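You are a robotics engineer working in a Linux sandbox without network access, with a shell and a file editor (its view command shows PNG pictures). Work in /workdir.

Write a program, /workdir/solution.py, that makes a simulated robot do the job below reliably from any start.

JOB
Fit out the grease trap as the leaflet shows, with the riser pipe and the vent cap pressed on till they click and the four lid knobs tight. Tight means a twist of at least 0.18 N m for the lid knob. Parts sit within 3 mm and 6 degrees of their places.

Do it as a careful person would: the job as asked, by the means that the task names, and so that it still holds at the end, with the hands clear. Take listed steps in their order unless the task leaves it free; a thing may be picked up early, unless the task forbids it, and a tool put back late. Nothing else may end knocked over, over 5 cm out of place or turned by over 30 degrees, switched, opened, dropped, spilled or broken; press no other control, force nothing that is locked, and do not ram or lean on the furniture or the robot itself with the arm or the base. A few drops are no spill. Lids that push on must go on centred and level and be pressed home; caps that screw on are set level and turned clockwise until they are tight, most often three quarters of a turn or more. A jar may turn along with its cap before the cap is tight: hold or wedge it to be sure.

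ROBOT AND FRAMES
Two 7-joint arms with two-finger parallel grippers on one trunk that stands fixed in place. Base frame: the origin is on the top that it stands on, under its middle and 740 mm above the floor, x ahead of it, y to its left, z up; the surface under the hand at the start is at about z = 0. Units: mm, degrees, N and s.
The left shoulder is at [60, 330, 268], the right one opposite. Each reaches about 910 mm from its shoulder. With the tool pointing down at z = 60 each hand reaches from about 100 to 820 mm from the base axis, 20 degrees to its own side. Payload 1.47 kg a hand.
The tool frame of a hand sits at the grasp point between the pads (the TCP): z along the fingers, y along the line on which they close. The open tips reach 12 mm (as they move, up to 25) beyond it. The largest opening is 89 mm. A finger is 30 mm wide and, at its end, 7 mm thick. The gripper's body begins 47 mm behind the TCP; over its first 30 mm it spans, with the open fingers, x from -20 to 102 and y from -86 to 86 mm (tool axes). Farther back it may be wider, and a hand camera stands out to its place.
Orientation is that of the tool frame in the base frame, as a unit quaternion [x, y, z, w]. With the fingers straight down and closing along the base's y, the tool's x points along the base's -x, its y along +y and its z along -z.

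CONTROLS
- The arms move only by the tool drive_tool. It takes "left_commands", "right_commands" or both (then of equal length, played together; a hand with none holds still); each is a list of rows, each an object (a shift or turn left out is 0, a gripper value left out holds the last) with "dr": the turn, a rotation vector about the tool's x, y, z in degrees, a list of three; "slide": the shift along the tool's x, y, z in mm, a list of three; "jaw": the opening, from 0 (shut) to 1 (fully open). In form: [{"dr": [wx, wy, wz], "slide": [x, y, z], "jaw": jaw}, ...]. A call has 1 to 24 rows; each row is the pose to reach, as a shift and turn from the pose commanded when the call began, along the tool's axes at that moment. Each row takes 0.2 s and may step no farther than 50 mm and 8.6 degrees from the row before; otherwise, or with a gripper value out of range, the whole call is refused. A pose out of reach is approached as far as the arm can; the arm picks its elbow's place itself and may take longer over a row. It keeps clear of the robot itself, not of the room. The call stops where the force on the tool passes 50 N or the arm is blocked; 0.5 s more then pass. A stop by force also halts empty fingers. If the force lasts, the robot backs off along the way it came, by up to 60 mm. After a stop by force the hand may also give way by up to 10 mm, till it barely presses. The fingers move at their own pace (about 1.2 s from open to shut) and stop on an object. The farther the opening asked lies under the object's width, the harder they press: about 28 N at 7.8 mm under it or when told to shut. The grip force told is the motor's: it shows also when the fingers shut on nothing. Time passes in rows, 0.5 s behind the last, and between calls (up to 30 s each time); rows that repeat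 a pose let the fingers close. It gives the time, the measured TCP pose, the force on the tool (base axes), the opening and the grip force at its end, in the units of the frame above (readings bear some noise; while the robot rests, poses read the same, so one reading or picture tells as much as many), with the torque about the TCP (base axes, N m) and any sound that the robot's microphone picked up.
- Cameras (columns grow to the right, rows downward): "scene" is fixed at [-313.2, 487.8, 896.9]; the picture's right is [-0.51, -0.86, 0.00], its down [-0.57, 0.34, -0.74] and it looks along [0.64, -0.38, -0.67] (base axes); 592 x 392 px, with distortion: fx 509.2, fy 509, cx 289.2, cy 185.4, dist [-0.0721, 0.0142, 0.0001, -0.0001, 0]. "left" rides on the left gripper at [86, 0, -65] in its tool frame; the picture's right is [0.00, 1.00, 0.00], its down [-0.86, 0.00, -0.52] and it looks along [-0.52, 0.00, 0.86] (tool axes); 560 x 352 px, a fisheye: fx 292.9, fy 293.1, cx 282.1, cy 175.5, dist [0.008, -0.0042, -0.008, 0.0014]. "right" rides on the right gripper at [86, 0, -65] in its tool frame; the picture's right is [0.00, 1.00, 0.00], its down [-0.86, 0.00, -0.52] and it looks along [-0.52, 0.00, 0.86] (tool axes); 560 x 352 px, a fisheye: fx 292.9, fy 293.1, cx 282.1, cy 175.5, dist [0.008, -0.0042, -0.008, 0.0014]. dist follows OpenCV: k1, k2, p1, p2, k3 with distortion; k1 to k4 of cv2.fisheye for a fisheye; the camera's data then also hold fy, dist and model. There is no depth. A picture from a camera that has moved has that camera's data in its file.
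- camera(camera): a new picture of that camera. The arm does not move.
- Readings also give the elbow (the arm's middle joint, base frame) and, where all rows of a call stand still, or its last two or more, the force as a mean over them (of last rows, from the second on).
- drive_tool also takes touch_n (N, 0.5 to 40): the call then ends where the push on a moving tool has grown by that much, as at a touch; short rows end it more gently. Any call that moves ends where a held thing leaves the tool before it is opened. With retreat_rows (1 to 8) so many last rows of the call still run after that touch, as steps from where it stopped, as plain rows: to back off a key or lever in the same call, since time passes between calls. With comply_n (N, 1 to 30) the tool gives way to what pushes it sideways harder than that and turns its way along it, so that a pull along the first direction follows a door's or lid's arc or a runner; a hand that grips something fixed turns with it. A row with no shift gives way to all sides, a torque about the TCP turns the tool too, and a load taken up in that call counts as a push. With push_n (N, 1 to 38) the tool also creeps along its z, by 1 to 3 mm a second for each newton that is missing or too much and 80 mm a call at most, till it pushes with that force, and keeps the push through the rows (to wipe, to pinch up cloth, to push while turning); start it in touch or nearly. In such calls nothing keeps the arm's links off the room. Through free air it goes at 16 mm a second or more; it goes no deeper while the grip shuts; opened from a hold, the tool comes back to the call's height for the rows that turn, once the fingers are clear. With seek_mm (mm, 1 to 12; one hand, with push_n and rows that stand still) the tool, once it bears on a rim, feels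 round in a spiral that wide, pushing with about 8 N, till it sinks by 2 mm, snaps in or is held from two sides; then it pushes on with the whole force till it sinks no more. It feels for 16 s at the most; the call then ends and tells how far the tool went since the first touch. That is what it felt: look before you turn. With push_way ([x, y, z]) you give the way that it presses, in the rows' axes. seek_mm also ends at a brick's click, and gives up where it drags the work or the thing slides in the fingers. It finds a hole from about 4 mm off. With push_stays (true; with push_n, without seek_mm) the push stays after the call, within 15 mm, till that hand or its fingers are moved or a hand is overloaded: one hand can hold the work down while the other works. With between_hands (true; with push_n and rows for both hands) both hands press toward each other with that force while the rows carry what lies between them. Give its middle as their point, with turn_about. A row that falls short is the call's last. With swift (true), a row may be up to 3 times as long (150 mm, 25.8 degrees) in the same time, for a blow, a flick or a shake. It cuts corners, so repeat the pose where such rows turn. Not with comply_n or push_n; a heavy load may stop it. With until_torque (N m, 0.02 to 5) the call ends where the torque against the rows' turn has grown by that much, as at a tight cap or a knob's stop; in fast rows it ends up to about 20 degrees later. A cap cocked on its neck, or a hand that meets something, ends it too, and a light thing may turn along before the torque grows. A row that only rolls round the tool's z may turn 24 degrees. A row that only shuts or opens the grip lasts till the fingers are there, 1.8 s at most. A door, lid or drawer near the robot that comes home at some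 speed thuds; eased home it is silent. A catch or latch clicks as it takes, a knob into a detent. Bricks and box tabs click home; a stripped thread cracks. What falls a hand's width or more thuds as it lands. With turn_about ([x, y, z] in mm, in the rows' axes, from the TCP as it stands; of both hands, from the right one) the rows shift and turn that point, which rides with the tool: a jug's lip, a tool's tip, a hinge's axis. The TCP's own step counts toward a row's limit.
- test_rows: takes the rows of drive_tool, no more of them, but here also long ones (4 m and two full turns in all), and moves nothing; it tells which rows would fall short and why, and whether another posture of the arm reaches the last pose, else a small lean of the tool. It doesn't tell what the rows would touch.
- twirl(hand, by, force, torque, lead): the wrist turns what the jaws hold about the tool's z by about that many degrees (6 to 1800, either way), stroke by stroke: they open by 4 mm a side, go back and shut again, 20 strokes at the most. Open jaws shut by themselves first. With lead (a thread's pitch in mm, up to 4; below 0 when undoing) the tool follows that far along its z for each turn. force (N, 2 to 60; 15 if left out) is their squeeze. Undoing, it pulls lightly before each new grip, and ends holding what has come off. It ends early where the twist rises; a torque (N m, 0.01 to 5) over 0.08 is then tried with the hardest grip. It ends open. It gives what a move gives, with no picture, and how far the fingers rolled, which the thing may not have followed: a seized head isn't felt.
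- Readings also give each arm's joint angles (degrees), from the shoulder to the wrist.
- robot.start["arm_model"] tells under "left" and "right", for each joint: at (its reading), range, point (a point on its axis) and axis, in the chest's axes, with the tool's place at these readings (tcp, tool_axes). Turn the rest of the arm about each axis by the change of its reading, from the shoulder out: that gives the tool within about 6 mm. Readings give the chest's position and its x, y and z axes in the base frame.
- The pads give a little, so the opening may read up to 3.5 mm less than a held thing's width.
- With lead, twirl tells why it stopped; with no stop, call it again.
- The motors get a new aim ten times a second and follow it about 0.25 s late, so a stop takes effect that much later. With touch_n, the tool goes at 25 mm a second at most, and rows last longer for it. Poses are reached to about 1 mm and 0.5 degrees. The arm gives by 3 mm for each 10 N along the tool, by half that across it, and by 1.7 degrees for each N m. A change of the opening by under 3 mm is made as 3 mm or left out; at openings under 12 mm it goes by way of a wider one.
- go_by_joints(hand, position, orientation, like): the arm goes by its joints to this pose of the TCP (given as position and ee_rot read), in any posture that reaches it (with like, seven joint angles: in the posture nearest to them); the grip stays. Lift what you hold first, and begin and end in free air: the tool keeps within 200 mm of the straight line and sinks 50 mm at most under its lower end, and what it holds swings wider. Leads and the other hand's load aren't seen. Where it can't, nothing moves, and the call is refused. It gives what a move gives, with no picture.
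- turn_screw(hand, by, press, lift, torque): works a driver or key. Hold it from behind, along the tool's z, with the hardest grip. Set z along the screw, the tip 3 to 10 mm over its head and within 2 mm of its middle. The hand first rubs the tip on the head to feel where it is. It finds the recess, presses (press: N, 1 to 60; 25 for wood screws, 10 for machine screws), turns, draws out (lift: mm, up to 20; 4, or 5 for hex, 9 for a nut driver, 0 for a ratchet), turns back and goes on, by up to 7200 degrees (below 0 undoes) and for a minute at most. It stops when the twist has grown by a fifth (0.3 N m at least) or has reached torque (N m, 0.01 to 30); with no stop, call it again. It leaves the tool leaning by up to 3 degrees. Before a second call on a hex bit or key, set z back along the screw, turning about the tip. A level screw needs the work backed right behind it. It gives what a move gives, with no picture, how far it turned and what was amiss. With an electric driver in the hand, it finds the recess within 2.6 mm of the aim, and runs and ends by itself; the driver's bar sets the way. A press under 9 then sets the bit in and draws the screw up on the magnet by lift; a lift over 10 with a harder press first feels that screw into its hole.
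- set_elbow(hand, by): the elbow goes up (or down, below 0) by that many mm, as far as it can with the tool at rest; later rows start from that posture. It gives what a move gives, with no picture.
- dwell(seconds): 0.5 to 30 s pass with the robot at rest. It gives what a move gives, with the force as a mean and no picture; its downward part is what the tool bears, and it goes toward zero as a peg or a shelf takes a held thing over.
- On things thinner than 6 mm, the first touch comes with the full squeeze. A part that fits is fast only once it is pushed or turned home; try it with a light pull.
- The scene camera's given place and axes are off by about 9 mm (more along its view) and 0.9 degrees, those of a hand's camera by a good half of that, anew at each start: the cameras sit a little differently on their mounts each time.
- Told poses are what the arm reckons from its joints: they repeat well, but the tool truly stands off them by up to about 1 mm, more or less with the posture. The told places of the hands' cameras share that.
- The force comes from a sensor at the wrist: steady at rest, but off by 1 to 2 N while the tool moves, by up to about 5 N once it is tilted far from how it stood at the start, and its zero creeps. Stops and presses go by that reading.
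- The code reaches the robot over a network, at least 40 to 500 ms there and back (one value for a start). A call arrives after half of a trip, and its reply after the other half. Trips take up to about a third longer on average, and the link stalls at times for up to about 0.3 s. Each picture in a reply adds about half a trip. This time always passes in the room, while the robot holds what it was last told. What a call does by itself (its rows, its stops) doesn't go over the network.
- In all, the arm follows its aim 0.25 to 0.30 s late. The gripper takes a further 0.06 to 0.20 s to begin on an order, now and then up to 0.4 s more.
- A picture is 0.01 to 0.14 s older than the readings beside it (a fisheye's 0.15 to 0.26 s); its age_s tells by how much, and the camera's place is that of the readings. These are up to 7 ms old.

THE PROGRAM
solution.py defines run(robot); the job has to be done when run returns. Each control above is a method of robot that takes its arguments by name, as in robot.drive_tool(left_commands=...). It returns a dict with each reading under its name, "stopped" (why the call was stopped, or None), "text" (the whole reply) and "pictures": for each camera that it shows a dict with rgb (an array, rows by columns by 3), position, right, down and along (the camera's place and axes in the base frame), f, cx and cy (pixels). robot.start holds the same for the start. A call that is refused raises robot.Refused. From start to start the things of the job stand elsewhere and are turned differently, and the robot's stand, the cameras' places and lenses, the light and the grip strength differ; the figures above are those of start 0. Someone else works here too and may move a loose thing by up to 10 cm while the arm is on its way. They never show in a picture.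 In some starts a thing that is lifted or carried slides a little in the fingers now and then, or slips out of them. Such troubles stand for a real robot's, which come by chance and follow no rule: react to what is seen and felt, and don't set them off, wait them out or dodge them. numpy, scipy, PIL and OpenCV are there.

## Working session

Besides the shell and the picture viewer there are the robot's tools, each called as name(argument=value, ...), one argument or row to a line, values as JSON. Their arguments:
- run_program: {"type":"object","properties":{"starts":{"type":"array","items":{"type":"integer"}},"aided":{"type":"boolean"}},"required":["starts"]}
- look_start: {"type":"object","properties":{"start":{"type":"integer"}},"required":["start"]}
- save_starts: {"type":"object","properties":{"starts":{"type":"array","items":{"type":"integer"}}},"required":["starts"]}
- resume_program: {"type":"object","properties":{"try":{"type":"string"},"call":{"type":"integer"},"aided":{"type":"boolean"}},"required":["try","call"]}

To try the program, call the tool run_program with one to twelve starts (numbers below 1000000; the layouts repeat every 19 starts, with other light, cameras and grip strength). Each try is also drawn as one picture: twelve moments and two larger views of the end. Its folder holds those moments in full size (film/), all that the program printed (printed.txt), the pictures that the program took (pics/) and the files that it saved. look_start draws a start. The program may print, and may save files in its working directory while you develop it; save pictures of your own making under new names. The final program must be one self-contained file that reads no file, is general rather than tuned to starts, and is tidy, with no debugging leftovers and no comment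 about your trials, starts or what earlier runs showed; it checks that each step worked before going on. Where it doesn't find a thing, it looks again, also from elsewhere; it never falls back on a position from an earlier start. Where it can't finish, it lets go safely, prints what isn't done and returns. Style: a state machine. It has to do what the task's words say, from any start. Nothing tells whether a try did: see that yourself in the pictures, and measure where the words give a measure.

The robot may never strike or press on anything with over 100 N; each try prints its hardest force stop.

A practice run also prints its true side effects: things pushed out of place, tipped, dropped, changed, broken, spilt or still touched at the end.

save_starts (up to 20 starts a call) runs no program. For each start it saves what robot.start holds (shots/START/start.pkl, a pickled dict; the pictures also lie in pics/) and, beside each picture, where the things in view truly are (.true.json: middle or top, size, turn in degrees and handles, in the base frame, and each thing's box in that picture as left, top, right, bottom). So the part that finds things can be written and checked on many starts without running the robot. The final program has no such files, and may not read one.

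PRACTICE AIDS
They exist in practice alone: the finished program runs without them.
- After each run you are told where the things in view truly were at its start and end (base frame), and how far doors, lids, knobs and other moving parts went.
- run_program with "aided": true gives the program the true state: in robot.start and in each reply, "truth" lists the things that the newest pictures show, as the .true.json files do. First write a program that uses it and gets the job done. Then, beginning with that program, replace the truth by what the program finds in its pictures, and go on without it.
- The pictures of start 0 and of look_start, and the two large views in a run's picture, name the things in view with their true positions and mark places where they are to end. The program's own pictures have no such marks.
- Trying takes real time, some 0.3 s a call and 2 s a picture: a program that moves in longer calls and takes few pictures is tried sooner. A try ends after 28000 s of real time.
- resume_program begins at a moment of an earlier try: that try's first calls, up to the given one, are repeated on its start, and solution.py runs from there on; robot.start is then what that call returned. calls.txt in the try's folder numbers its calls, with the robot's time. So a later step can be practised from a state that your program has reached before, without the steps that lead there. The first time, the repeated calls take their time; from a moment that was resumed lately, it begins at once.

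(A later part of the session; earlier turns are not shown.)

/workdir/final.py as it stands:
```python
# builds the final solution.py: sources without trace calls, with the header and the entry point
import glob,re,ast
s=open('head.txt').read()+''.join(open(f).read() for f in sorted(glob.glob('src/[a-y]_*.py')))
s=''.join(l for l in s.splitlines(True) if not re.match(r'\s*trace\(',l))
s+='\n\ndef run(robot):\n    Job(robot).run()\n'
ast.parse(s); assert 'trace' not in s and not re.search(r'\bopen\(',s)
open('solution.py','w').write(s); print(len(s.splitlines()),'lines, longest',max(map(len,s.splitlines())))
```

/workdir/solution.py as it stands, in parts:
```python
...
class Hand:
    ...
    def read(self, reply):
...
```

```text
truly, at the start (base frame, mm): grease trap tank middle [335.0, -10.0, 67.0], turned -90.0 degrees; inlet baffle middle [394.0, 398.0, 59.0], turned -79.0 degrees; outlet baffle middle [404.0, 349.0, 57.0], turned -79.0 degrees; strainer basket middle [475.0, 283.0, 59.0], turned -88.0 degrees; trap lid middle [296.0, -374.0, 38.0], turned -171.0 degrees; riser pipe middle [305.0, 207.0, 27.0], turned -88.0 degrees; lid knob middle [455.0, 526.0, 10.0], turned -25.0 degrees; lid knob middle [251.0, 182.0, 18.0], turned 99.0 degrees; lid knob middle [157.0, 468.0, 10.0], turned 97.0 degrees; lid knob middle [250.0, 389.0, 18.0], turned -177.0 degrees; vent cap middle [287.0, 295.0, 18.0], turned -156.0 degrees; leaflet middle [612.0, -10.0, 133.0], turned -88.0 degrees; trap parts board middle [351.0, 304.0, 17.0], turned -79.0 degrees
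truly, at the end (base frame, mm): grease trap tank middle [335.0, -10.0, 67.0], turned -90.0 degrees; outlet baffle middle [462.0, -8.0, 4.0], turned -178.0 degrees; trap lid middle [334.0, -11.0, 138.0], turned -90.0 degrees; lid knob middle [420.0, -110.0, 131.0], turned -144.0 degrees; lid knob middle [364.0, 32.0, 133.0], turned -34.0 degrees; lid knob middle [250.0, 389.0, 18.0], turned -177.0 degrees; vent cap middle [334.0, -101.0, 134.0], turned 27.0 degrees
truly, parts that move: tile snapper lever turns from 0 (shut) to 55 (open) degrees: -0 at the start, -0 to -0 on the way, -0 at the end; green trial tile slides from 0 (shut) to 4 (open) mm: 0 at the start, 0 to 0 on the way, 0 at the end; snapper wheel stem slides from 0 (shut) to 4 (open) mm: -0 at the start, -0 to -0 on the way, -0 at the end; snapper scoring wheel turns from 0 (shut) to 360 (open) degrees: -0 at the start, -0 to -0 on the way, -0 at the end; snapper scoring carriage slides from 0 (shut) to 270 (open) mm: 0 at the start, 0 to 0 on the way, 0 at the end
DROPPED riser share 0.76 [282. 286. 211.]
Setback in SET_DOWN: dropped on purpose
Setback in RECOVER: the riser slipped out of the fingers
DONE riser [([335.0, -100.0, 80.0], -51.0, 0)] setbacks 2 plans 2
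DONE inlet baffle [([335.0, 35.0, 62.0], 90.0, 0)] setbacks 0 plans 1
DROPPED outlet baffle share 0.42 [420.  88. 300.]
Setback in INSERT: dropped on purpose
Setback in RECOVER: the outlet baffle slipped out of the fingers
Setback in PLAN: no hand can take the outlet baffle as it lies
Setback in PLAN: no hand can take the outlet baffle as it lies
Setback in PLAN: no hand can take the outlet baffle as it lies
Setback in PLAN: no hand can take the outlet baffle as it lies
Setback in PLAN: no hand can take the outlet baffle as it lies
Setback in PLAN: no hand can take the outlet baffle as it lies
Setback in PLAN: no hand can take the outlet baffle as it lies
Setback in PLAN: no hand can take the outlet baffle as it lies
Setback in PLAN: no hand can take the outlet baffle as it lies
GAVE UP outlet baffle [([462.0, -8.0, 4.0], -178.0, 87)]
DONE outlet baffle [([462.0, -8.0, 4.0], -178.0, 87)] setbacks 11 plans 13
DONE basket [([335.0, 76.0, 62.0], 90.0, 0)] setbacks 0 plans 1
DONE lid [([334.0, -11.0, 138.0], -90.0, 0)] setbacks 0 plans 1
DROPPED knob share 0.72 [336.  -8. 231.]
Setback in INSERT: dropped on purpose
Setback in RECOVER: the knob slipped out of the fingers
DONE knob [([455.0, 526.0, 10.0], -25.0, 0), ([420.0, -110.0, 131.0], -144.0, 0), ([364.0, 32.0, 133.0], -34.0, 55), ([250.0, 389.0, 18.0], -177.0, 0)] setbacks 2 plans 2
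DROPPED cap share 0.86 [ 325. -132.  230.]
Setback in INSERT: dropped on purpose
Setback in RECOVER: the cap slipped out of the fingers
Setback in INSERT: the cap did not go in
DONE cap [([334.0, -101.0, 134.0], 27.0, 0)] setbacks 3 plans 4
The grease trap is fitted out.

start 224: the program ran to its end; ended at 1394 s after 629 calls; force stops 0; side effects: none; picture: runs/052_start224/film.png
truly, at the start (base frame, mm): grease trap tank middle [335.0, -160.0, 67.0], turned -90.0 degrees; inlet baffle middle [397.0, 245.0, 59.0], turned -78.0 degrees; outlet baffle middle [407.0, 196.0, 57.0], turned -78.0 degrees; strainer basket middle [430.0, 109.0, 59.0], turned -78.0 degrees; trap lid middle [313.0, -496.0, 38.0], turned -4.0 degrees; riser pipe middle [316.0, 23.0, 27.0], turned -163.0 degrees; lid knob middle [336.0, 364.0, 10.0], turned -114.0 degrees; lid knob middle [194.0, 216.0, 18.0], turned 143.0 degrees; lid knob middle [42.0, 199.0, 10.0], turned 56.0 degrees; lid knob middle [283.0, 356.0, 10.0], turned -131.0 degrees; vent cap middle [297.0, 147.0, 18.0], turned -78.0 degrees; leaflet middle [605.0, -172.0, 133.0], turned -91.0 degrees; trap parts board middle [355.0, 150.0, 17.0], turned -78.0 degrees
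truly, at the end (base frame, mm): grease trap tank middle [335.0, -160.0, 67.0], turned -90.0 degrees; trap lid middle [336.0, -161.0, 138.0], turned -90.0 degrees; lid knob middle [336.0, 364.0, 10.0], turned -114.0 degrees; lid knob middle [194.0, 216.0, 18.0], turned 143.0 degrees; lid knob middle [420.0, -60.0, 131.0], turned 172.0 degrees; lid knob middle [283.0, 356.0, 10.0], turned -131.0 degrees; vent cap middle [336.0, -251.0, 134.0], turned 158.0 degrees
truly, parts that move: tile snapper lever turns from 0 (shut) to 55 (open) degrees: -0 at the start, -0 to -0 on the way, -0 at the end; brown flat box right front ear turns from 90 (shut) to 0 (open) degrees: -0 at the start, -0 to -0 on the way, -0 at the end; snapper wheel stem slides from 0 (shut) to 4 (open) mm: -0 at the start, -0 to -0 on the way, -0 at the end; snapper scoring wheel turns from 0 (shut) to 360 (open) degrees: 0 at the start, 0 to 0 on the way, 0 at the end; brown flat box back wall turns from 90 (shut) to 0 (open) degrees: -0 at the start, -0 to -0 on the way, -0 at the end; brown flat box right side turns from 90 (shut) to 0 (open) degrees: 0 at the start, 0 to 0 on the way, 0 at the end; green trial tile slides from 0 (shut) to 4 (open) mm: 0 at the start, 0 to 0 on the way, 0 at the end; snapper scoring carriage slides from 0 (shut) to 270 (open) mm: -0 at the start, -0 to -0 on the way, -0 at the end
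DROPPED riser share 0.82 [227. 133. 228.]
Setback in SET_DOWN: dropped on purpose
Setback in RECOVER: the riser slipped out of the fingers
DONE riser [([335.0, -250.0, 80.0], 103.0, 0)] setbacks 2 plans 2
DROPPED inlet baffle share 0.80 [ 335. -123.  291.]
Setback in INSERT: dropped on purpose
Setback in RECOVER: the inlet baffle slipped out of the fingers
DONE inlet baffle [([336.0, -115.0, 62.0], -90.0, 0)] setbacks 2 plans 4
DONE outlet baffle [([336.0, -210.0, 60.0], -90.0, 0)] setbacks 0 plans 1
DONE basket [([335.0, -75.0, 62.0], -90.0, 0)] setbacks 0 plans 1
DONE lid [([336.0, -161.0, 138.0], -90.0, 0)] setbacks 0 plans 1
DROPPED knob share 0.42 [199.  33. 224.]
Setback in INSERT: dropped on purpose
Setback in RECOVER: the knob slipped out of the fingers
DONE knob [([336.0, 364.0, 10.0], -114.0, 0), ([194.0, 216.0, 18.0], 143.0, 0), ([420.0, -60.0, 131.0], 172.0, 0)] setbacks 2 plans 4
DROPPED cap share 0.58 [ 370. -176.  240.]
Setback in INSERT: dropped on purpose
Setback in RECOVER: the cap slipped out of the fingers
DONE cap [([336.0, -251.0, 134.0], 158.0, 0)] setbacks 2 plans 3
The grease trap is fitted out.

start 225: the program ran to its end; ended at 1353 s after 578 calls; force stops 0; side effects: none; picture: runs/052_start225/film.png
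truly, at the start (base frame, mm): grease trap tank middle [285.0, -210.0, 67.0], turned -90.0 degrees; inlet baffle middle [347.0, 195.0, 59.0], turned -78.0 degrees; outlet baffle middle [357.0, 146.0, 57.0], turned -78.0 degrees; strainer basket middle [380.0, 59.0, 59.0], turned -78.0 degrees; trap lid middle [235.0, -556.0, 38.0], turned -166.0 degrees; riser pipe middle [217.0, 277.0, 19.0], turned -43.0 degrees; lid knob middle [359.0, 297.0, 10.0], turned -157.0 degrees; lid knob middle [95.0, 236.0, 10.0], turned 111.0 degrees; lid knob middle [262.0, -28.0, 18.0], turned -132.0 degrees; lid knob middle [135.0, -68.0, 10.0], turned 12.0 degrees; vent cap middle [273.0, 73.0, 18.0], turned -160.0 degrees; leaflet middle [553.0, -210.0, 133.0], turned -90.0 degrees; trap parts board middle [305.0, 100.0, 17.0], turned -78.0 degrees; trap lid board middle [265.0, -541.0, 9.0], turned -80.0 degrees
truly, at the end (base frame, mm): grease trap tank middle [285.0, -210.0, 67.0], turned -90.0 degrees; trap lid middle [286.0, -211.0, 138.0], turned -90.0 degrees; lid knob middle [359.0, 297.0, 10.0], turned -157.0 degrees; lid knob middle [370.0, -310.0, 131.0], turned 169.0 degrees; lid knob middle [257.0, -29.0, 18.0], turned -134.0 degrees; lid knob middle [135.0, -68.0, 10.0], turned 12.0 degrees; vent cap middle [286.0, -301.0, 134.0], turned -100.0 degrees; orange work t-shirt middle [262.0, -818.0, 44.0], its own corners (two of the hem, then the upper outer ends) [[270.0, -912.0, 3.0], [244.0, -808.0, 2.0], [391.0, -899.0, 12.0], [202.0, -887.0, 1.0]], the middle of its top edge [294.0, -708.0, 5.0], 12% lying open
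truly, parts that move: tile snapper lever turns from 0 (shut) to 55 (open) degrees: -0 at the start, -0 to -0 on the way, -0 at the end
DROPPED riser share 0.95 [180. 157. 236.]
Setback in SET_DOWN: dropped on purpose
Setback in RECOVER: the riser slipped out of the fingers
DONE riser [([285.0, -300.0, 80.0], 27.0, 0)] setbacks 2 plans 3
DONE inlet baffle [([284.0, -165.0, 62.0], -90.0, 0)] setbacks 0 plans 1
DROPPED outlet baffle share 0.32 [382. -75. 328.]
Setback in INSERT: dropped on purpose
Setback in RECOVER: the outlet baffle slipped out of the fingers
DONE outlet baffle [([286.0, -260.0, 60.0], -90.0, 0)] setbacks 2 plans 3
DONE basket [([284.0, -124.0, 62.0], -90.0, 0)] setbacks 0 plans 1
DONE lid [([286.0, -211.0, 138.0], -90.0, 0)] setbacks 0 plans 1
DROPPED knob share 0.54 [334.  -3. 232.]
Setback in INSERT: dropped on purpose
Setback in RECOVER: the knob slipped out of the fingers
DONE knob [([359.0, 297.0, 10.0], -157.0, 0), ([370.0, -310.0, 131.0], 169.0, 0), ([257.0, -29.0, 18.0], -134.0, 0), ([135.0, -68.0, 10.0], 12.0, 0)] setbacks 2 plans 3
DROPPED cap share 0.63 [ 312. -251.  260.]
Setback in INSERT: dropped on purpose
Setback in RECOVER: the cap slipped out of the fingers
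DONE cap [([286.0, -301.0, 134.0], -100.0, 0)] setbacks 2 plans 2
The grease trap is fitted out.

start 226: the program ran to its end; ended at 3699 s after 1498 calls; force stops 0; side effects: trap riser on the floor; picture: runs/052_start226/film.png
truly, at the start (base frame, mm): grease trap tank middle [287.0, -54.0, 67.0], turned -8.0 degrees; inlet baffle middle [397.0, 345.0, 59.0], turned -78.0 degrees; outlet baffle middle [407.0, 296.0, 57.0], turned -78.0 degrees; strainer basket middle [431.0, 209.0, 59.0], turned -78.0 degrees; trap lid middle [369.0, -355.0, 38.0], turned -173.0 degrees; riser pipe middle [501.0, 451.0, 19.0], turned -158.0 degrees; lid knob middle [336.0, 164.0, 18.0], turned -19.0 degrees; lid knob middle [261.0, 356.0, 18.0], turned 72.0 degrees; lid knob middle [121.0, 116.0, 10.0], turned -26.0 degrees; lid knob middle [258.0, 303.0, 18.0], turned -70.0 degrees; vent cap middle [297.0, 247.0, 18.0], turned -78.0 degrees; trap parts board middle [356.0, 250.0, 17.0], turned -78.0 degrees; leaflet middle [603.0, -60.0, 133.0], turned -90.0 degrees
truly, at the end (base frame, mm): grease trap tank middle [287.0, -54.0, 67.0], turned -8.0 degrees; trap lid middle [286.0, -53.0, 138.0], turned -8.0 degrees; lid knob middle [336.0, 164.0, 18.0], turned -19.0 degrees; lid knob middle [261.0, 356.0, 18.0], turned 72.0 degrees; lid knob middle [375.0, -151.0, 131.0], turned -151.0 degrees; lid knob middle [258.0, 303.0, 18.0], turned -70.0 degrees; vent cap middle [376.0, -66.0, 134.0], turned 93.0 degrees
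truly, parts that move: tile snapper lever turns from 0 (shut) to 55 (open) degrees: -0 at the start, -0 to -0 on the way, -0 at the end; green trial tile slides from 0 (shut) to 4 (open) mm: 0 at the start, 0 to 0 on the way, 0 at the end; cream trial tile slides from 0 (shut) to 4 (open) mm: 0 at the start, 0 to 0 on the way, 0 at the end; snapper wheel stem slides from 0 (shut) to 4 (open) mm: -0 at the start, -0 to -0 on the way, -0 at the end
DROPPED riser share 0.30 [587. 410. 222.]
Setback in SET_DOWN: dropped on purpose
Setback in RECOVER: the riser slipped out of the fingers
A view was left out: there is no clear way for the right hand
A view was left out: there is no clear way for the right hand
Setback in LOCATE: the riser is nowhere to be seen
A view was left out: there is no clear way for the right hand
Setback in LOCATE: the riser is nowhere to be seen
A view was left out: there is no clear way for the right hand
Setback in LOCATE: the riser is nowhere to be seen
GAVE UP riser [([251.0, 722.0, -721.0], 150.0, 92)]
DONE riser [([251.0, 722.0, -721.0], 150.0, 92)] setbacks 11 plans 1
DONE inlet baffle [([242.0, -48.0, 62.0], -8.0, 0)] setbacks 0 plans 1
DROPPED outlet baffle share 0.90 [ 306. -103.  282.]
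Setback in INSERT: dropped on purpose
Setback in RECOVER: the outlet baffle slipped out of the fingers
Setback in PLAN: no hand can take the outlet baffle as it lies
Setback in PLAN: no hand can take the outlet baffle as it lies
Setback in PLAN: no hand can take the outlet baffle as it lies
Setback in PLAN: no hand can take the outlet baffle as it lies
Setback in PLAN: no hand can take the outlet baffle as it lies
Setback in PLAN: no hand can take the outlet baffle as it lies
Setback in PLAN: no hand can take the outlet baffle as it lies
Setback in PLAN: no hand can take the outlet baffle as it lies
Setback in PLAN: no hand can take the outlet baffle as it lies
GAVE UP outlet baffle [([310.0, -47.0, 43.0], -10.0, 90)]
DONE outlet baffle [([310.0, -47.0, 43.0], -10.0, 90)] setbacks 11 plans 14
DONE basket [([200.0, -42.0, 62.0], 173.0, 0)] setbacks 0 plans 1
DONE lid [([286.0, -53.0, 138.0], -8.0, 0)] setbacks 0 plans 1
Setback in PICK: the knob is no longer where it was
DROPPED knob share 0.68 [371. -92. 237.]
Setback in INSERT: dropped on purpose
Setback in RECOVER: the knob slipped out of the fingers
DONE knob [([336.0, 164.0, 18.0], -19.0, 0), ([261.0, 356.0, 18.0], 72.0, 0), ([375.0, -151.0, 131.0], -151.0, 0), ([258.0, 303.0, 18.0], -70.0, 0)] setbacks 3 plans 4
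DROPPED cap share 0.86 [ 371. -108.  220.]
Setback in INSERT: dropped on purpose
Setback in RECOVER: the cap slipped out of the fingers
Setback in INSERT: the cap did not go in
DONE cap [([376.0, -66.0, 134.0], 93.0, 0)] setbacks 3 plans 5
The grease trap is fitted out.

start 227: the program ran to its end; ended at 1762 s after 823 calls; force stops 0; side effects: none; picture: runs/052_start227/film.png
truly, at the start (base frame, mm): grease trap tank middle [335.0, -160.0, 67.0], turned -90.0 degrees; inlet baffle middle [396.0, 245.0, 59.0], turned -78.0 degrees; outlet baffle middle [407.0, 196.0, 57.0], turned -78.0 degrees; strainer basket middle [430.0, 109.0, 59.0], turned -78.0 degrees; trap lid middle [345.0, -491.0, 38.0], turned 109.0 degrees; riser pipe middle [249.0, 52.0, 27.0], turned 151.0 degrees; lid knob middle [126.0, -2.0, 10.0], turned -157.0 degrees; lid knob middle [271.0, 196.0, 18.0], turned -34.0 degrees; lid knob middle [429.0, 378.0, 10.0], turned -48.0 degrees; lid knob middle [243.0, 250.0, 18.0], turned 100.0 degrees; vent cap middle [321.0, 106.0, 18.0], turned 126.0 degrees; trap parts board middle [355.0, 150.0, 17.0], turned -78.0 degrees; leaflet middle [603.0, -160.0, 133.0], turned -90.0 degrees
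truly, at the end (base frame, mm): grease trap tank middle [335.0, -160.0, 67.0], turned -90.0 degrees; trap lid middle [335.0, -161.0, 138.0], turned -90.0 degrees; lid knob middle [126.0, -2.0, 10.0], turned -157.0 degrees; lid knob middle [271.0, 196.0, 18.0], turned -34.0 degrees; lid knob middle [429.0, 378.0, 10.0], turned -48.0 degrees; lid knob middle [420.0, -260.0, 131.0], turned 168.0 degrees; vent cap middle [336.0, -251.0, 134.0], turned 121.0 degrees
truly, parts that move: tile snapper lever turns from 0 (shut) to 55 (open) degrees: -0 at the start, -0 to -0 on the way, -0 at the end; green trial tile slides from 0 (shut) to 4 (open) mm: 0 at the start, 0 to 0 on the way, 0 at the end; cream trial tile slides from 0 (shut) to 4 (open) mm: 0 at the start, 0 to 0 on the way, 0 at the end; snapper wheel stem slides from 0 (shut) to 4 (open) mm: -0 at the start, -0 to -0 on the way, -0 at the end; snapper scoring wheel turns from 0 (shut) to 360 (open) degrees: 0 at the start, 0 to 0 on the way, 0 at the end
DROPPED riser share 0.53 [251. 109. 200.]
Setback in SET_DOWN: dropped on purpose
Setback in RECOVER: the riser slipped out of the fingers
DONE riser [([335.0, -250.0, 80.0], -42.0, 0)] setbacks 2 plans 4
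DROPPED inlet baffle share 0.69 [359. -86. 295.]
Setback in INSERT: dropped on purpose
Setback in RECOVER: the inlet baffle slipped out of the fingers
Setback in PICK: the inlet baffle does not come up freely
DONE inlet baffle [([334.0, -115.0, 62.0], 90.0, 0)] setbacks 3 plans 6
DONE outlet baffle [([336.0, -210.0, 60.0], -90.0, 0)] setbacks 0 plans 1
DONE basket [([335.0, -73.0, 62.0], -90.0, 0)] setbacks 0 plans 1
DONE lid [([335.0, -161.0, 138.0], -90.0, 0)] setbacks 0 plans 1
DROPPED knob share 1.01 [250. -60. 215.]
Setback in INSERT: dropped on purpose
Setback in RECOVER: the knob slipped out of the fingers
Setback in PLAN: no hand can take the knob as it lies
Setback in PLAN: no hand can take the knob as it lies
Setback in PLAN: no hand can take the knob as it lies
Setback in PLAN: no hand can take the knob as it lies
Setback in PLAN: no hand can take the knob as it lies
DONE knob [([126.0, -2.0, 10.0], -157.0, 0), ([271.0, 196.0, 18.0], -34.0, 0), ([429.0, 378.0, 10.0], -48.0, 0), ([420.0, -260.0, 131.0], 168.0, 0)] setbacks 7 plans 7
DROPPED cap share 0.98 [ 336. -251.  214.]
Setback in INSERT: dropped on purpose
Setback in RECOVER: the cap slipped out of the fingers
DONE cap [([336.0, -251.0, 134.0], 121.0, 0)] setbacks 2 plans 1
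The grease trap is fitted out.

start 209: the program ran to its end; ended at 3166 s after 1390 calls; force stops 0; side effects: none; picture: runs/052_start209/film.png
truly, at the start (base frame, mm): grease trap tank middle [335.0, -60.0, 67.0], turned -90.0 degrees; inlet baffle middle [397.0, 345.0, 59.0], turned -78.0 degrees; outlet baffle middle [407.0, 296.0, 57.0], turned -78.0 degrees; strainer basket middle [431.0, 209.0, 59.0], turned -78.0 degrees; trap lid middle [319.0, -395.0, 38.0], turned -132.0 degrees; riser pipe middle [317.0, 165.0, 34.0], turned -78.0 degrees; lid knob middle [512.0, 418.0, 10.0], turned 38.0 degrees; lid knob middle [237.0, 443.0, 10.0], turned -21.0 degrees; lid knob middle [199.0, 313.0, 18.0], turned -61.0 degrees; lid knob middle [467.0, 80.0, 10.0], turned 60.0 degrees; vent cap middle [305.0, 221.0, 18.0], turned 53.0 degrees; leaflet middle [603.0, -60.0, 133.0], turned -90.0 degrees; trap parts board middle [356.0, 250.0, 17.0], turned -78.0 degrees
truly, at the end (base frame, mm): grease trap tank middle [334.0, -60.0, 67.0], turned -90.0 degrees; trap lid middle [334.0, -60.0, 138.0], turned -90.0 degrees; riser pipe middle [318.0, 160.0, 27.0], turned 107.0 degrees; lid knob middle [512.0, 418.0, 10.0], turned 38.0 degrees; lid knob middle [237.0, 443.0, 10.0], turned -21.0 degrees; lid knob middle [419.0, 40.0, 131.0], turned -172.0 degrees; lid knob middle [174.0, 59.0, 10.0], turned -173.0 degrees; vent cap middle [335.0, -150.0, 134.0], turned -132.0 degrees
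truly, parts that move: tile snapper lever turns from 0 (shut) to 55 (open) degrees: -0 at the start, -0 to -0 on the way, -0 at the end; green trial tile slides from 0 (shut) to 4 (open) mm: 0 at the start, 0 to 0 on the way, 0 at the end; cream trial tile slides from 0 (shut) to 4 (open) mm: 0 at the start, 0 to 0 on the way, 0 at the end; snapper wheel stem slides from 0 (shut) to 4 (open) mm: -0 at the start, -0 to -0 on the way, -0 at the end; snapper scoring carriage slides from 0 (shut) to 270 (open) mm: 0 at the start, 0 to 0 on the way, 0 at the end; snapper scoring wheel turns from 0 (shut) to 360 (open) degrees: -0 at the start, -0 to -0 on the way, -0 at the end
DROPPED riser share 0.05 [353.  77. 234.]
Setback in INSERT: dropped on purpose
Setback in RECOVER: the riser slipped out of the fingers
A view was left out: there is no clear way for the right hand
A view was left out: there is no clear way for the right hand
Setback in LOCATE: the riser is nowhere to be seen
Setback in PICK: the riser does not come up freely
Setback in PICK: the riser does not come up freely
Setback in PICK: the riser does not come up freely
Setback in SET_DOWN: the left hand was stopped on its way: stopped (left hand): the held thing left the tool; the commanded pose is now the measured one
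Setback in RECOVER: the riser slipped out of the fingers
Setback in PICK: the riser slipped out of the fingers
GAVE UP riser [([314.0, 152.0, 27.0], 90.0, 92)]
DONE riser [([314.0, 152.0, 27.0], 90.0, 92)] setbacks 11 plans 7
DONE inlet baffle [([334.0, -15.0, 62.0], 90.0, 0)] setbacks 0 plans 1
DROPPED outlet baffle share 0.63 [381. -50. 290.]
Setback in INSERT: dropped on purpose
Setback in RECOVER: the outlet baffle slipped out of the fingers
Setback in PLAN: no hand can take the outlet baffle as it lies
Setback in PLAN: no hand can take the outlet baffle as it lies
Setback in PLAN: no hand can take the outlet baffle as it lies
Setback in PLAN: no hand can take the outlet baffle as it lies
Setback in PLAN: no hand can take the outlet baffle as it lies
Setback in PLAN: no hand can take the outlet baffle as it lies
Setback in PLAN: no hand can take the outlet baffle as it lies
Setback in PLAN: no hand can take the outlet baffle as it lies
Setback in PLAN: no hand can take the outlet baffle as it lies
GAVE UP outlet baffle [([335.0, -72.0, 32.0], -178.0, 91)]
DONE outlet baffle [([335.0, -72.0, 32.0], -178.0, 91)] setbacks 11 plans 14
DONE basket [([334.0, 26.0, 62.0], -90.0, 0)] setbacks 0 plans 1
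DONE lid [([335.0, -60.0, 138.0], -90.0, 0)] setbacks 0 plans 1
DROPPED knob share 0.96 [415.  34. 220.]
Setback in INSERT: dropped on purpose
Setback in RECOVER: the knob slipped out of the fingers
DONE knob [([512.0, 418.0, 10.0], 38.0, 0), ([237.0, 443.0, 10.0], -21.0, 0), ([419.0, 40.0, 131.0], -172.0, 0), ([467.0, 80.0, 10.0], 60.0, 0)] setbacks 2 plans 1
DROPPED cap share 0.19 [366.  73. 235.]
Setback in INSERT: dropped on purpose
Setback in RECOVER: the cap slipped out of the fingers
Setback in PICK: the cap slipped out of the fingers
DONE cap [([335.0, -150.0, 134.0], -132.0, 0)] setbacks 3 plans 11
The grease trap is fitted out.

start 211: the program ran to its end; ended at 2503 s after 930 calls; force stops 0; side effects: none; picture: runs/052_start211/film.png
truly, at the start (base frame, mm): grease trap tank middle [285.0, -210.0, 67.0], turned -90.0 degrees; inlet baffle middle [346.0, 195.0, 59.0], turned -78.0 degrees; outlet baffle middle [357.0, 146.0, 57.0], turned -78.0 degrees; strainer basket middle [380.0, 59.0, 59.0], turned -78.0 degrees; trap lid middle [262.0, -589.0, 38.0], turned -3.0 degrees; riser pipe middle [137.0, -68.0, 19.0], turned -81.0 degrees; lid knob middle [298.0, 23.0, 18.0], turned -172.0 degrees; lid knob middle [174.0, 112.0, 18.0], turned 48.0 degrees; lid knob middle [166.0, 270.0, 10.0], turned 96.0 degrees; lid knob middle [44.0, 228.0, 10.0], turned -79.0 degrees; vent cap middle [271.0, 81.0, 18.0], turned 56.0 degrees; leaflet middle [557.0, -232.0, 133.0], turned -89.0 degrees; trap parts board middle [305.0, 100.0, 17.0], turned -78.0 degrees
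truly, at the end (base frame, mm): grease trap tank middle [285.0, -210.0, 67.0], turned -90.0 degrees; trap lid middle [285.0, -211.0, 138.0], turned -90.0 degrees; riser pipe middle [263.0, -60.0, 19.0], turned -97.0 degrees; lid knob middle [298.0, 23.0, 18.0], turned -172.0 degrees; lid knob middle [174.0, 112.0, 18.0], turned 48.0 degrees; lid knob middle [166.0, 270.0, 10.0], turned 96.0 degrees; lid knob middle [370.0, -110.0, 131.0], turned 176.0 degrees; vent cap middle [285.0, -301.0, 134.0], turned 117.0 degrees; orange work t-shirt middle [262.0, -818.0, 44.0], its own corners (two of the hem, then the upper outer ends) [[270.0, -912.0, 3.0], [244.0, -808.0, 2.0], [391.0, -899.0, 12.0], [203.0, -887.0, 1.0]], the middle of its top edge [294.0, -708.0, 5.0], 12% lying open
truly, parts that move: tile snapper lever turns from 0 (shut) to 55 (open) degrees: -0 at the start, -0 to -0 on the way, -0 at the end
1 [260.  47. 223.]
Setback in SET_DOWN: dropped on purpose
Setback in RECOVER: the riser slipped out of the fingers
Setback in PLAN: no hand can take the riser as it lies
Setback in PLAN: no hand can take the riser as it lies
Setback in PLAN: no hand can take the riser as it lies
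Setback in PLAN: no hand can take the riser as it lies
Setback in PLAN: no hand can take the riser as it lies
Setback in PLAN: no hand can take the riser as it lies
Setback in PLAN: no hand can take the riser as it lies
Setback in PLAN: no hand can take the riser as it lies
Setback in PLAN: no hand can take the riser as it lies
GAVE UP riser [([263.0, -60.0, 19.0], -97.0, 92)]
DONE riser [([263.0, -60.0, 19.0], -97.0, 92)] setbacks 11 plans 10
DONE inlet baffle [([285.0, -165.0, 62.0], -90.0, 0)] setbacks 0 plans 1
DROPPED outlet baffle share 0.58 [ 343. -186.  327.]
Setback in INSERT: dropped on purpose
Setback in RECOVER: the outlet baffle slipped out of the fingers
Setback in PICK: the outlet baffle is no longer where it was
Setback in VERIFY: the outlet baffle is not seen to sit right
Setback in VERIFY: the outlet baffle is not seen to sit right
Setback in PLAN: no hand can take the outlet baffle as it lies
Setback in PLAN: no hand can take the outlet baffle as it lies
Setback in PLAN: no hand can take the outlet baffle as it lies
Setback in PLAN: no hand can take the outlet baffle as it lies
Setback in PLAN: no hand can take the outlet baffle as it lies
Setback in PLAN: no hand can take the outlet baffle as it lies
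GAVE UP outlet baffle [([285.0, -220.0, 15.0], 90.0, 87)]
DONE outlet baffle [([285.0, -220.0, 15.0], 90.0, 87)] setbacks 11 plans 12
DONE basket [([285.0, -124.0, 62.0], -90.0, 0)] setbacks 0 plans 1
DONE lid [([285.0, -211.0, 138.0], -90.0, 0)] setbacks 0 plans 1
DROPPED knob share 0.99 [ 366. -112.  218.]
Setback in INSERT: dropped on purpose
Setback in RECOVER: the knob slipped out of the fingers
DONE knob [([298.0, 23.0, 18.0], -172.0, 0), ([174.0, 112.0, 18.0], 48.0, 0), ([166.0, 270.0, 10.0], 96.0, 0), ([370.0, -110.0, 131.0], 176.0, 0)] setbacks 2 plans 1
DROPPED cap share 0.76 [ 291. -306.  248.]
Setback in INSERT: dropped on purpose
Setback in RECOVER: the cap slipped out of the fingers
Setback in PICK: the hand met something above the cap
Setback in INSERT: the cap did not go in
Setback in INSERT: the cap did not go in
Setback in INSERT: the cap did not go in
DONE cap [([285.0, -301.0, 134.0], 117.0, 0)] setbacks 6 plans 7
The grease trap is fitted out.

start 214: the program ran to its end; ended at 1243 s after 541 calls; force stops 0; side effects: none; picture: runs/052_start214/film.png
truly, at the start (base frame, mm): grease trap tank middle [285.0, -210.0, 67.0], turned -90.0 degrees; inlet baffle middle [346.0, 195.0, 59.0], turned -78.0 degrees; outlet baffle middle [357.0, 146.0, 57.0], turned -78.0 degrees; strainer basket middle [380.0, 59.0, 59.0], turned -78.0 degrees; trap lid middle [219.0, -584.0, 37.0], turned 1.0 degrees; riser pipe middle [114.0, 180.0, 23.0], turned 55.0 degrees; lid knob middle [179.0, 60.0, 18.0], turned 82.0 degrees; lid knob middle [214.0, 205.0, 18.0], turned 18.0 degrees; lid knob middle [18.0, -96.0, 10.0], turned 42.0 degrees; lid knob middle [182.0, 300.0, 10.0], turned 166.0 degrees; vent cap middle [247.0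, 97.0, 18.0], turned -78.0 degrees; leaflet middle [553.0, -210.0, 133.0], turned -90.0 degrees; trap lid board middle [286.0, -540.0, 9.0], turned -82.0 degrees; trap parts board middle [305.0, 100.0, 17.0], turned -78.0 degrees
truly, at the end (base frame, mm): grease trap tank middle [285.0, -210.0, 67.0], turned -90.0 degrees; trap lid middle [286.0, -209.0, 138.0], turned -90.0 degrees; lid knob middle [179.0, 59.0, 18.0], turned 82.0 degrees; lid knob middle [213.0, 205.0, 18.0], turned 18.0 degrees; lid knob middle [18.0, -96.0, 10.0], turned 42.0 degrees; lid knob middle [370.0, -110.0, 131.0], turned 6.0 degrees; vent cap middle [286.0, -299.0, 134.0], turned 74.0 degrees; orange work t-shirt middle [262.0, -818.0, 44.0], its own corners (two of the hem, then the upper outer ends) [[270.0, -912.0, 3.0], [244.0, -808.0, 2.0], [391.0, -899.0, 12.0], [203.0, -887.0, 1.0]], the middle of its top edge [294.0, -708.0, 5.0], 12% lying open
truly, parts that move: tile snapper lever turns from 0 (shut) to 55 (open) degrees: -0 at the start, -0 to -0 on the way, -0 at the end
DROPPED riser share 0.15 [128.  62. 212.]
Setback in SET_DOWN: dropped on purpose
Setback in RECOVER: the riser slipped out of the fingers
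Setback in PICK: the riser is no longer where it was
DONE riser [([285.0, -300.0, 80.0], 133.0, 0)] setbacks 3 plans 5
DONE inlet baffle [([285.0, -165.0, 62.0], -90.0, 0)] setbacks 0 plans 1
DROPPED outlet baffle share 1.03 [ 285. -260.  292.]
Setback in INSERT: dropped on purpose
Setback in RECOVER: the outlet baffle slipped out of the fingers
DONE outlet baffle [([285.0, -260.0, 60.0], 90.0, 0)] setbacks 2 plans 2
DONE basket [([285.0, -124.0, 62.0], -90.0, 0)] setbacks 0 plans 1
DONE lid [([286.0, -209.0, 138.0], -90.0, 0)] setbacks 0 plans 1
DROPPED knob share 1.01 [ 366. -111.  218.]
Setback in INSERT: dropped on purpose
Setback in RECOVER: the knob slipped out of the fingers
DONE knob [([179.0, 59.0, 18.0], 82.0, 0), ([213.0, 205.0, 18.0], 18.0, 0), ([18.0, -96.0, 10.0], 42.0, 0), ([370.0, -110.0, 131.0], 6.0, 0)] setbacks 2 plans 1
DROPPED cap share 0.52 [ 313. -194.  277.]
Setback in INSERT: dropped on purpose
Setback in RECOVER: the cap slipped out of the fingers
DONE cap [([286.0, -299.0, 134.0], 74.0, 0)] setbacks 2 plans 2
The grease trap is fitted out.

start 217: the program ran to its end; ended at 1609 s after 650 calls; force stops 0; side effects: none; picture: runs/052_start217/film.png
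truly, at the start (base frame, mm): grease trap tank middle [335.0, -160.0, 67.0], turned -90.0 degrees; inlet baffle middle [397.0, 245.0, 59.0], turned -78.0 degrees; outlet baffle middle [407.0, 196.0, 57.0], turned -78.0 degrees; strainer basket middle [460.0, 112.0, 59.0], turned -175.0 degrees; trap lid middle [328.0, -492.0, 38.0], turned 4.0 degrees; riser pipe middle [327.0, 38.0, 27.0], turned -46.0 degrees; lid knob middle [434.0, 366.0, 10.0], turned 58.0 degrees; lid knob middle [16.0, 128.0, 10.0], turned -112.0 degrees; lid knob middle [259.0, 218.0, 18.0], turned 103.0 degrees; lid knob middle [339.0, 317.0, 10.0], turned -110.0 degrees; vent cap middle [332.0, 116.0, 18.0], turned 7.0 degrees; leaflet middle [612.0, -161.0, 133.0], turned -88.0 degrees; trap parts board middle [355.0, 150.0, 17.0], turned -78.0 degrees
truly, at the end (base frame, mm): grease trap tank middle [335.0, -160.0, 67.0], turned -90.0 degrees; trap lid middle [336.0, -160.0, 138.0], turned -90.0 degrees; riser pipe middle [336.0, -15.0, 19.0], turned 99.0 degrees; lid knob middle [434.0, 366.0, 10.0], turned 58.0 degrees; lid knob middle [420.0, -260.0, 131.0], turned -165.0 degrees; lid knob middle [259.0, 218.0, 18.0], turned 103.0 degrees; lid knob middle [339.0, 317.0, 10.0], turned -110.0 degrees; vent cap middle [336.0, -250.0, 135.0], turned -37.0 degrees
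truly, parts that move: tile snapper lever turns from 0 (shut) to 55 (open) degrees: -0 at the start, -0 to -0 on the way, -0 at the end; snapper wheel stem slides from 0 (shut) to 4 (open) mm: -0 at the start, -0 to -0 on the way, -0 at the end; snapper scoring wheel turns from 0 (shut) to 360 (open) degrees: -0 at the start, -0 to -0 on the way, -0 at the end; snapper scoring carriage slides from 0 (shut) to 270 (open) mm: 0 at the start, 0 to 0 on the way, 0 at the end
DROPPED riser share 0.43 [236.  74. 211.]
Setback in SET_DOWN: dropped on purpose
Setback in RECOVER: the riser slipped out of the fingers
Setback in PLAN: no hand can take the riser as it lies
Setback in PLAN: no hand can take the riser as it lies
Setback in PLAN: no hand can take the riser as it lies
Setback in PLAN: no hand can take the riser as it lies
Setback in PLAN: no hand can take the riser as it lies
Setback in PLAN: no hand can take the riser as it lies
Setback in PLAN: no hand can take the riser as it lies
Setback in PLAN: no hand can take the riser as it lies
Setback in PLAN: no hand can take the riser as it lies
GAVE UP riser [([336.0, -15.0, 19.0], 99.0, 92)]
DONE riser [([336.0, -15.0, 19.0], 99.0, 92)] setbacks 11 plans 10
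DONE inlet baffle [([335.0, -115.0, 62.0], -90.0, 0)] setbacks 0 plans 1
DROPPED outlet baffle share 0.05 [437.  86. 302.]
Setback in INSERT: dropped on purpose
Setback in RECOVER: the outlet baffle slipped out of the fingers
DONE outlet baffle [([335.0, -210.0, 60.0], 90.0, 0)] setbacks 2 plans 2
DONE basket [([335.0, -74.0, 62.0], 90.0, 0)] setbacks 0 plans 1
DONE lid [([336.0, -160.0, 138.0], -90.0, 0)] setbacks 0 plans 1
DROPPED knob share 0.99 [ 424. -258.  219.]
Setback in INSERT: dropped on purpose
Setback in RECOVER: the knob slipped out of the fingers
DONE knob [([434.0, 366.0, 10.0], 58.0, 0), ([420.0, -260.0, 131.0], -165.0, 0), ([259.0, 218.0, 18.0], 103.0, 0), ([339.0, 317.0, 10.0], -110.0, 0)] setbacks 2 plans 1
DROPPED cap share 0.49 [ 378. -148.  239.]
Setback in INSERT: dropped on purpose
Setback in RECOVER: the cap slipped out of the fingers
DONE cap [([336.0, -250.0, 135.0], -37.0, 0)] setbacks 2 plans 2
The grease trap is fitted out.
```

```bash
cd /workdir && python3 final.py && tail -20 solution.py && grep -c cfg solution.py; wc solution.py; ls
```

```text
2696 lines, longest 136
            except self.troubles as why:
                print(f"Setback in {self.state.name}: {why}")
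        undone = [thing.name for name in ORDER for thing in self.scene.named(name) if not thing.done]
        print("Not done: " + ", ".join(undone) if undone else "The grease trap is fitted out.")
        return State.END

    def put_aside(self, hand):
        plan = hand.load and self.planner.onward(self.transfer, to_seat=False)
        if plan:
            self.transfer = plan
            self.set_down()

    def put_straight_down(self, hand):
        if hand.load:
            hand.move(raised(hand.aim, -lowest(hand.aim, hand.skin(16))), 15, touch_n=TOUCH)
            self.let_go(hand, hand.opening + 12)


def run(robot):
    Job(robot).run()
0
  2696  15886 131734 solution.py
T38.pkl
base0.py
build.sh
cal0.py
cal1.py
cal2.py
cal3.py
cal_0.pkl
cal_1.pkl
cal_10.pkl
cal_13.pkl
cal_17.pkl
cal_3.pkl
cal_4.pkl
cal_5.pkl
cal_6.pkl
cal_7.pkl
cases.pkl
cfg.txt
cfg112.txt
col.py
crop.py
dbg.py
det1.py
det2.py
det3.py
devlog.py
devrun.py
dim1.py
dim2.py
dim3.py
dv.py
dv2.py
dv3.py
e1.py
e2.py
e3.py
e4.py
e5.py
e6.py
e7.py
e8.py
e9.py
ed.py
final.py
final_v1.py
final_v2.py
h1.py
h2.py
h3.py
head.txt
inh.py
k1.pkl
k1.py
k2.py
k3.py
k3_new.pkl
k3_old.pkl
k4.py
k4_new.pkl
k4_old.pkl
lib.py
lib_old.py
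ln.sh
m0.png
m12.png
m18.png
m6.png
meas.py
mklib.sh
mont.py
om.py
pics
pics.py
pics2.py
q1.py
refs.py
rl.py
rs.py
rs.sh
runs
s1.txt
s2.txt
shots
sim0.py
sim1.py
sim2.py
sim3.py
sim4.py
sim5.py
sim6.py
sim7.py
simall.sh
solution.py
src
src_bak_0100
src_bak_0210
src_bak_0415
src_bak_0615
src_bak_1105
src_bak_1630
src_bak_1750
src_bak_1930
src_v1
start0
t30.py
t31.py
t32.py
t33.py
t34.py
t35.py
t36.py
t37.py
t38.py
t40.py
t41.npy
t41.py
t42.py
t43.py
t44.py
t45.py
t46.py
t47.py
t48.py
t50.py
t51.py
t52.py
t53.py
t54.py
t55.py
t56.py
t57.py
t58.py
t59.py
t60.py
t61.npy
t61.py
t62.py
t63.py
t64.py
t70.py
t71.py
t72.py
t73.py
t74.py
t75.py
t76.py
t77.py
t80.py
t81.py
t82.py
t83.py
t84.py
t85.py
t86.py
t87.py
t88.py
t89.py
t90.py
t91.py
t92.py
t93.py
t94.py
t95.py
t96.py
t_data.py
t_man1.py
t_man2.py
t_meas.py
t_probe.py
t_probe2.py
t_settle.py
t_survey.py
tl.py
tmp1.py
tr.sh
trace.txt
v.png
v2.png
x_hand.py
```

```bash
cd /workdir && cp solution.py final_v3.py && python3 -c "import ast;ast.parse(open('solution.py').read())" && grep -n -i -E "open\(|pickle|cfg|truth|debug|trial|start [0-9]|\.save|imwrite|sleep" solution.py | head -20; head -60 solution.py
```

```text
1169:        trials = np.array([apply(frame @ twist(six) @ inv(frame) @ T, points) for six in np.vstack([np.zeros(6), np.eye(6)])])
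1172:            spread = view.project(trials) @ WAYS.T
1174:            misses.append(miss * ((miss[0] < 0) | view.sees(trials[0], others)[spread[0].argmax(axis=0)]))
1781:        def is_open(way):
1791:        moves = [(worth(slid + rolled), slid, rolled) for slid, rolled in moves if is_open(slid + rolled)]
"""Fits out the grease trap in the leaflet's order: riser pipe, baffles, basket, lid, knobs, vent cap.

The hand cameras survey the table, and edge models of the parts are fitted to their pictures. A state
machine (Job) then takes each part through locating, planning, picking, inserting, fastening and checking,
and goes back to a fresh look whenever a step does not work out.
"""

import itertools
from dataclasses import dataclass, field, replace
from enum import Enum, auto
from functools import cached_property, lru_cache

import cv2
import numpy as np
from scipy import ndimage
from scipy.optimize import least_squares
from scipy.spatial.transform import Rotation

HANDS = ("left", "right")
UP = np.array([0.0, 0.0, 1.0])


# ---------------------------------------------------------------------------
# Poses (4 x 4 matrices; mm and degrees)
# ---------------------------------------------------------------------------

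def pose(position=(0, 0, 0), rotation=None):
    T = np.eye(4)
    T[:3, 3] = position
    if rotation is not None:
        T[:3, :3] = rotation
    return T


def shift(x=0.0, y=0.0, z=0.0):
    return pose((x, y, z))


def turn(x=0.0, y=0.0, z=0.0):
    return pose(rotation=Rotation.from_rotvec((x, y, z), degrees=True).as_matrix())


def twist(six):
    return shift(*six[:3]) @ turn(*six[3:6])


def inv(T):
    return pose(-T[:3, :3].T @ T[:3, 3], T[:3, :3].T)


def apply(T, points):
    return np.asarray(points, float) @ T[:3, :3].T + T[:3, 3]


def rotvec(T):
    return Rotation.from_matrix(T[:3, :3]).as_rotvec(degrees=True)


def unit(v):
    v = np.asarray(v, float)
```

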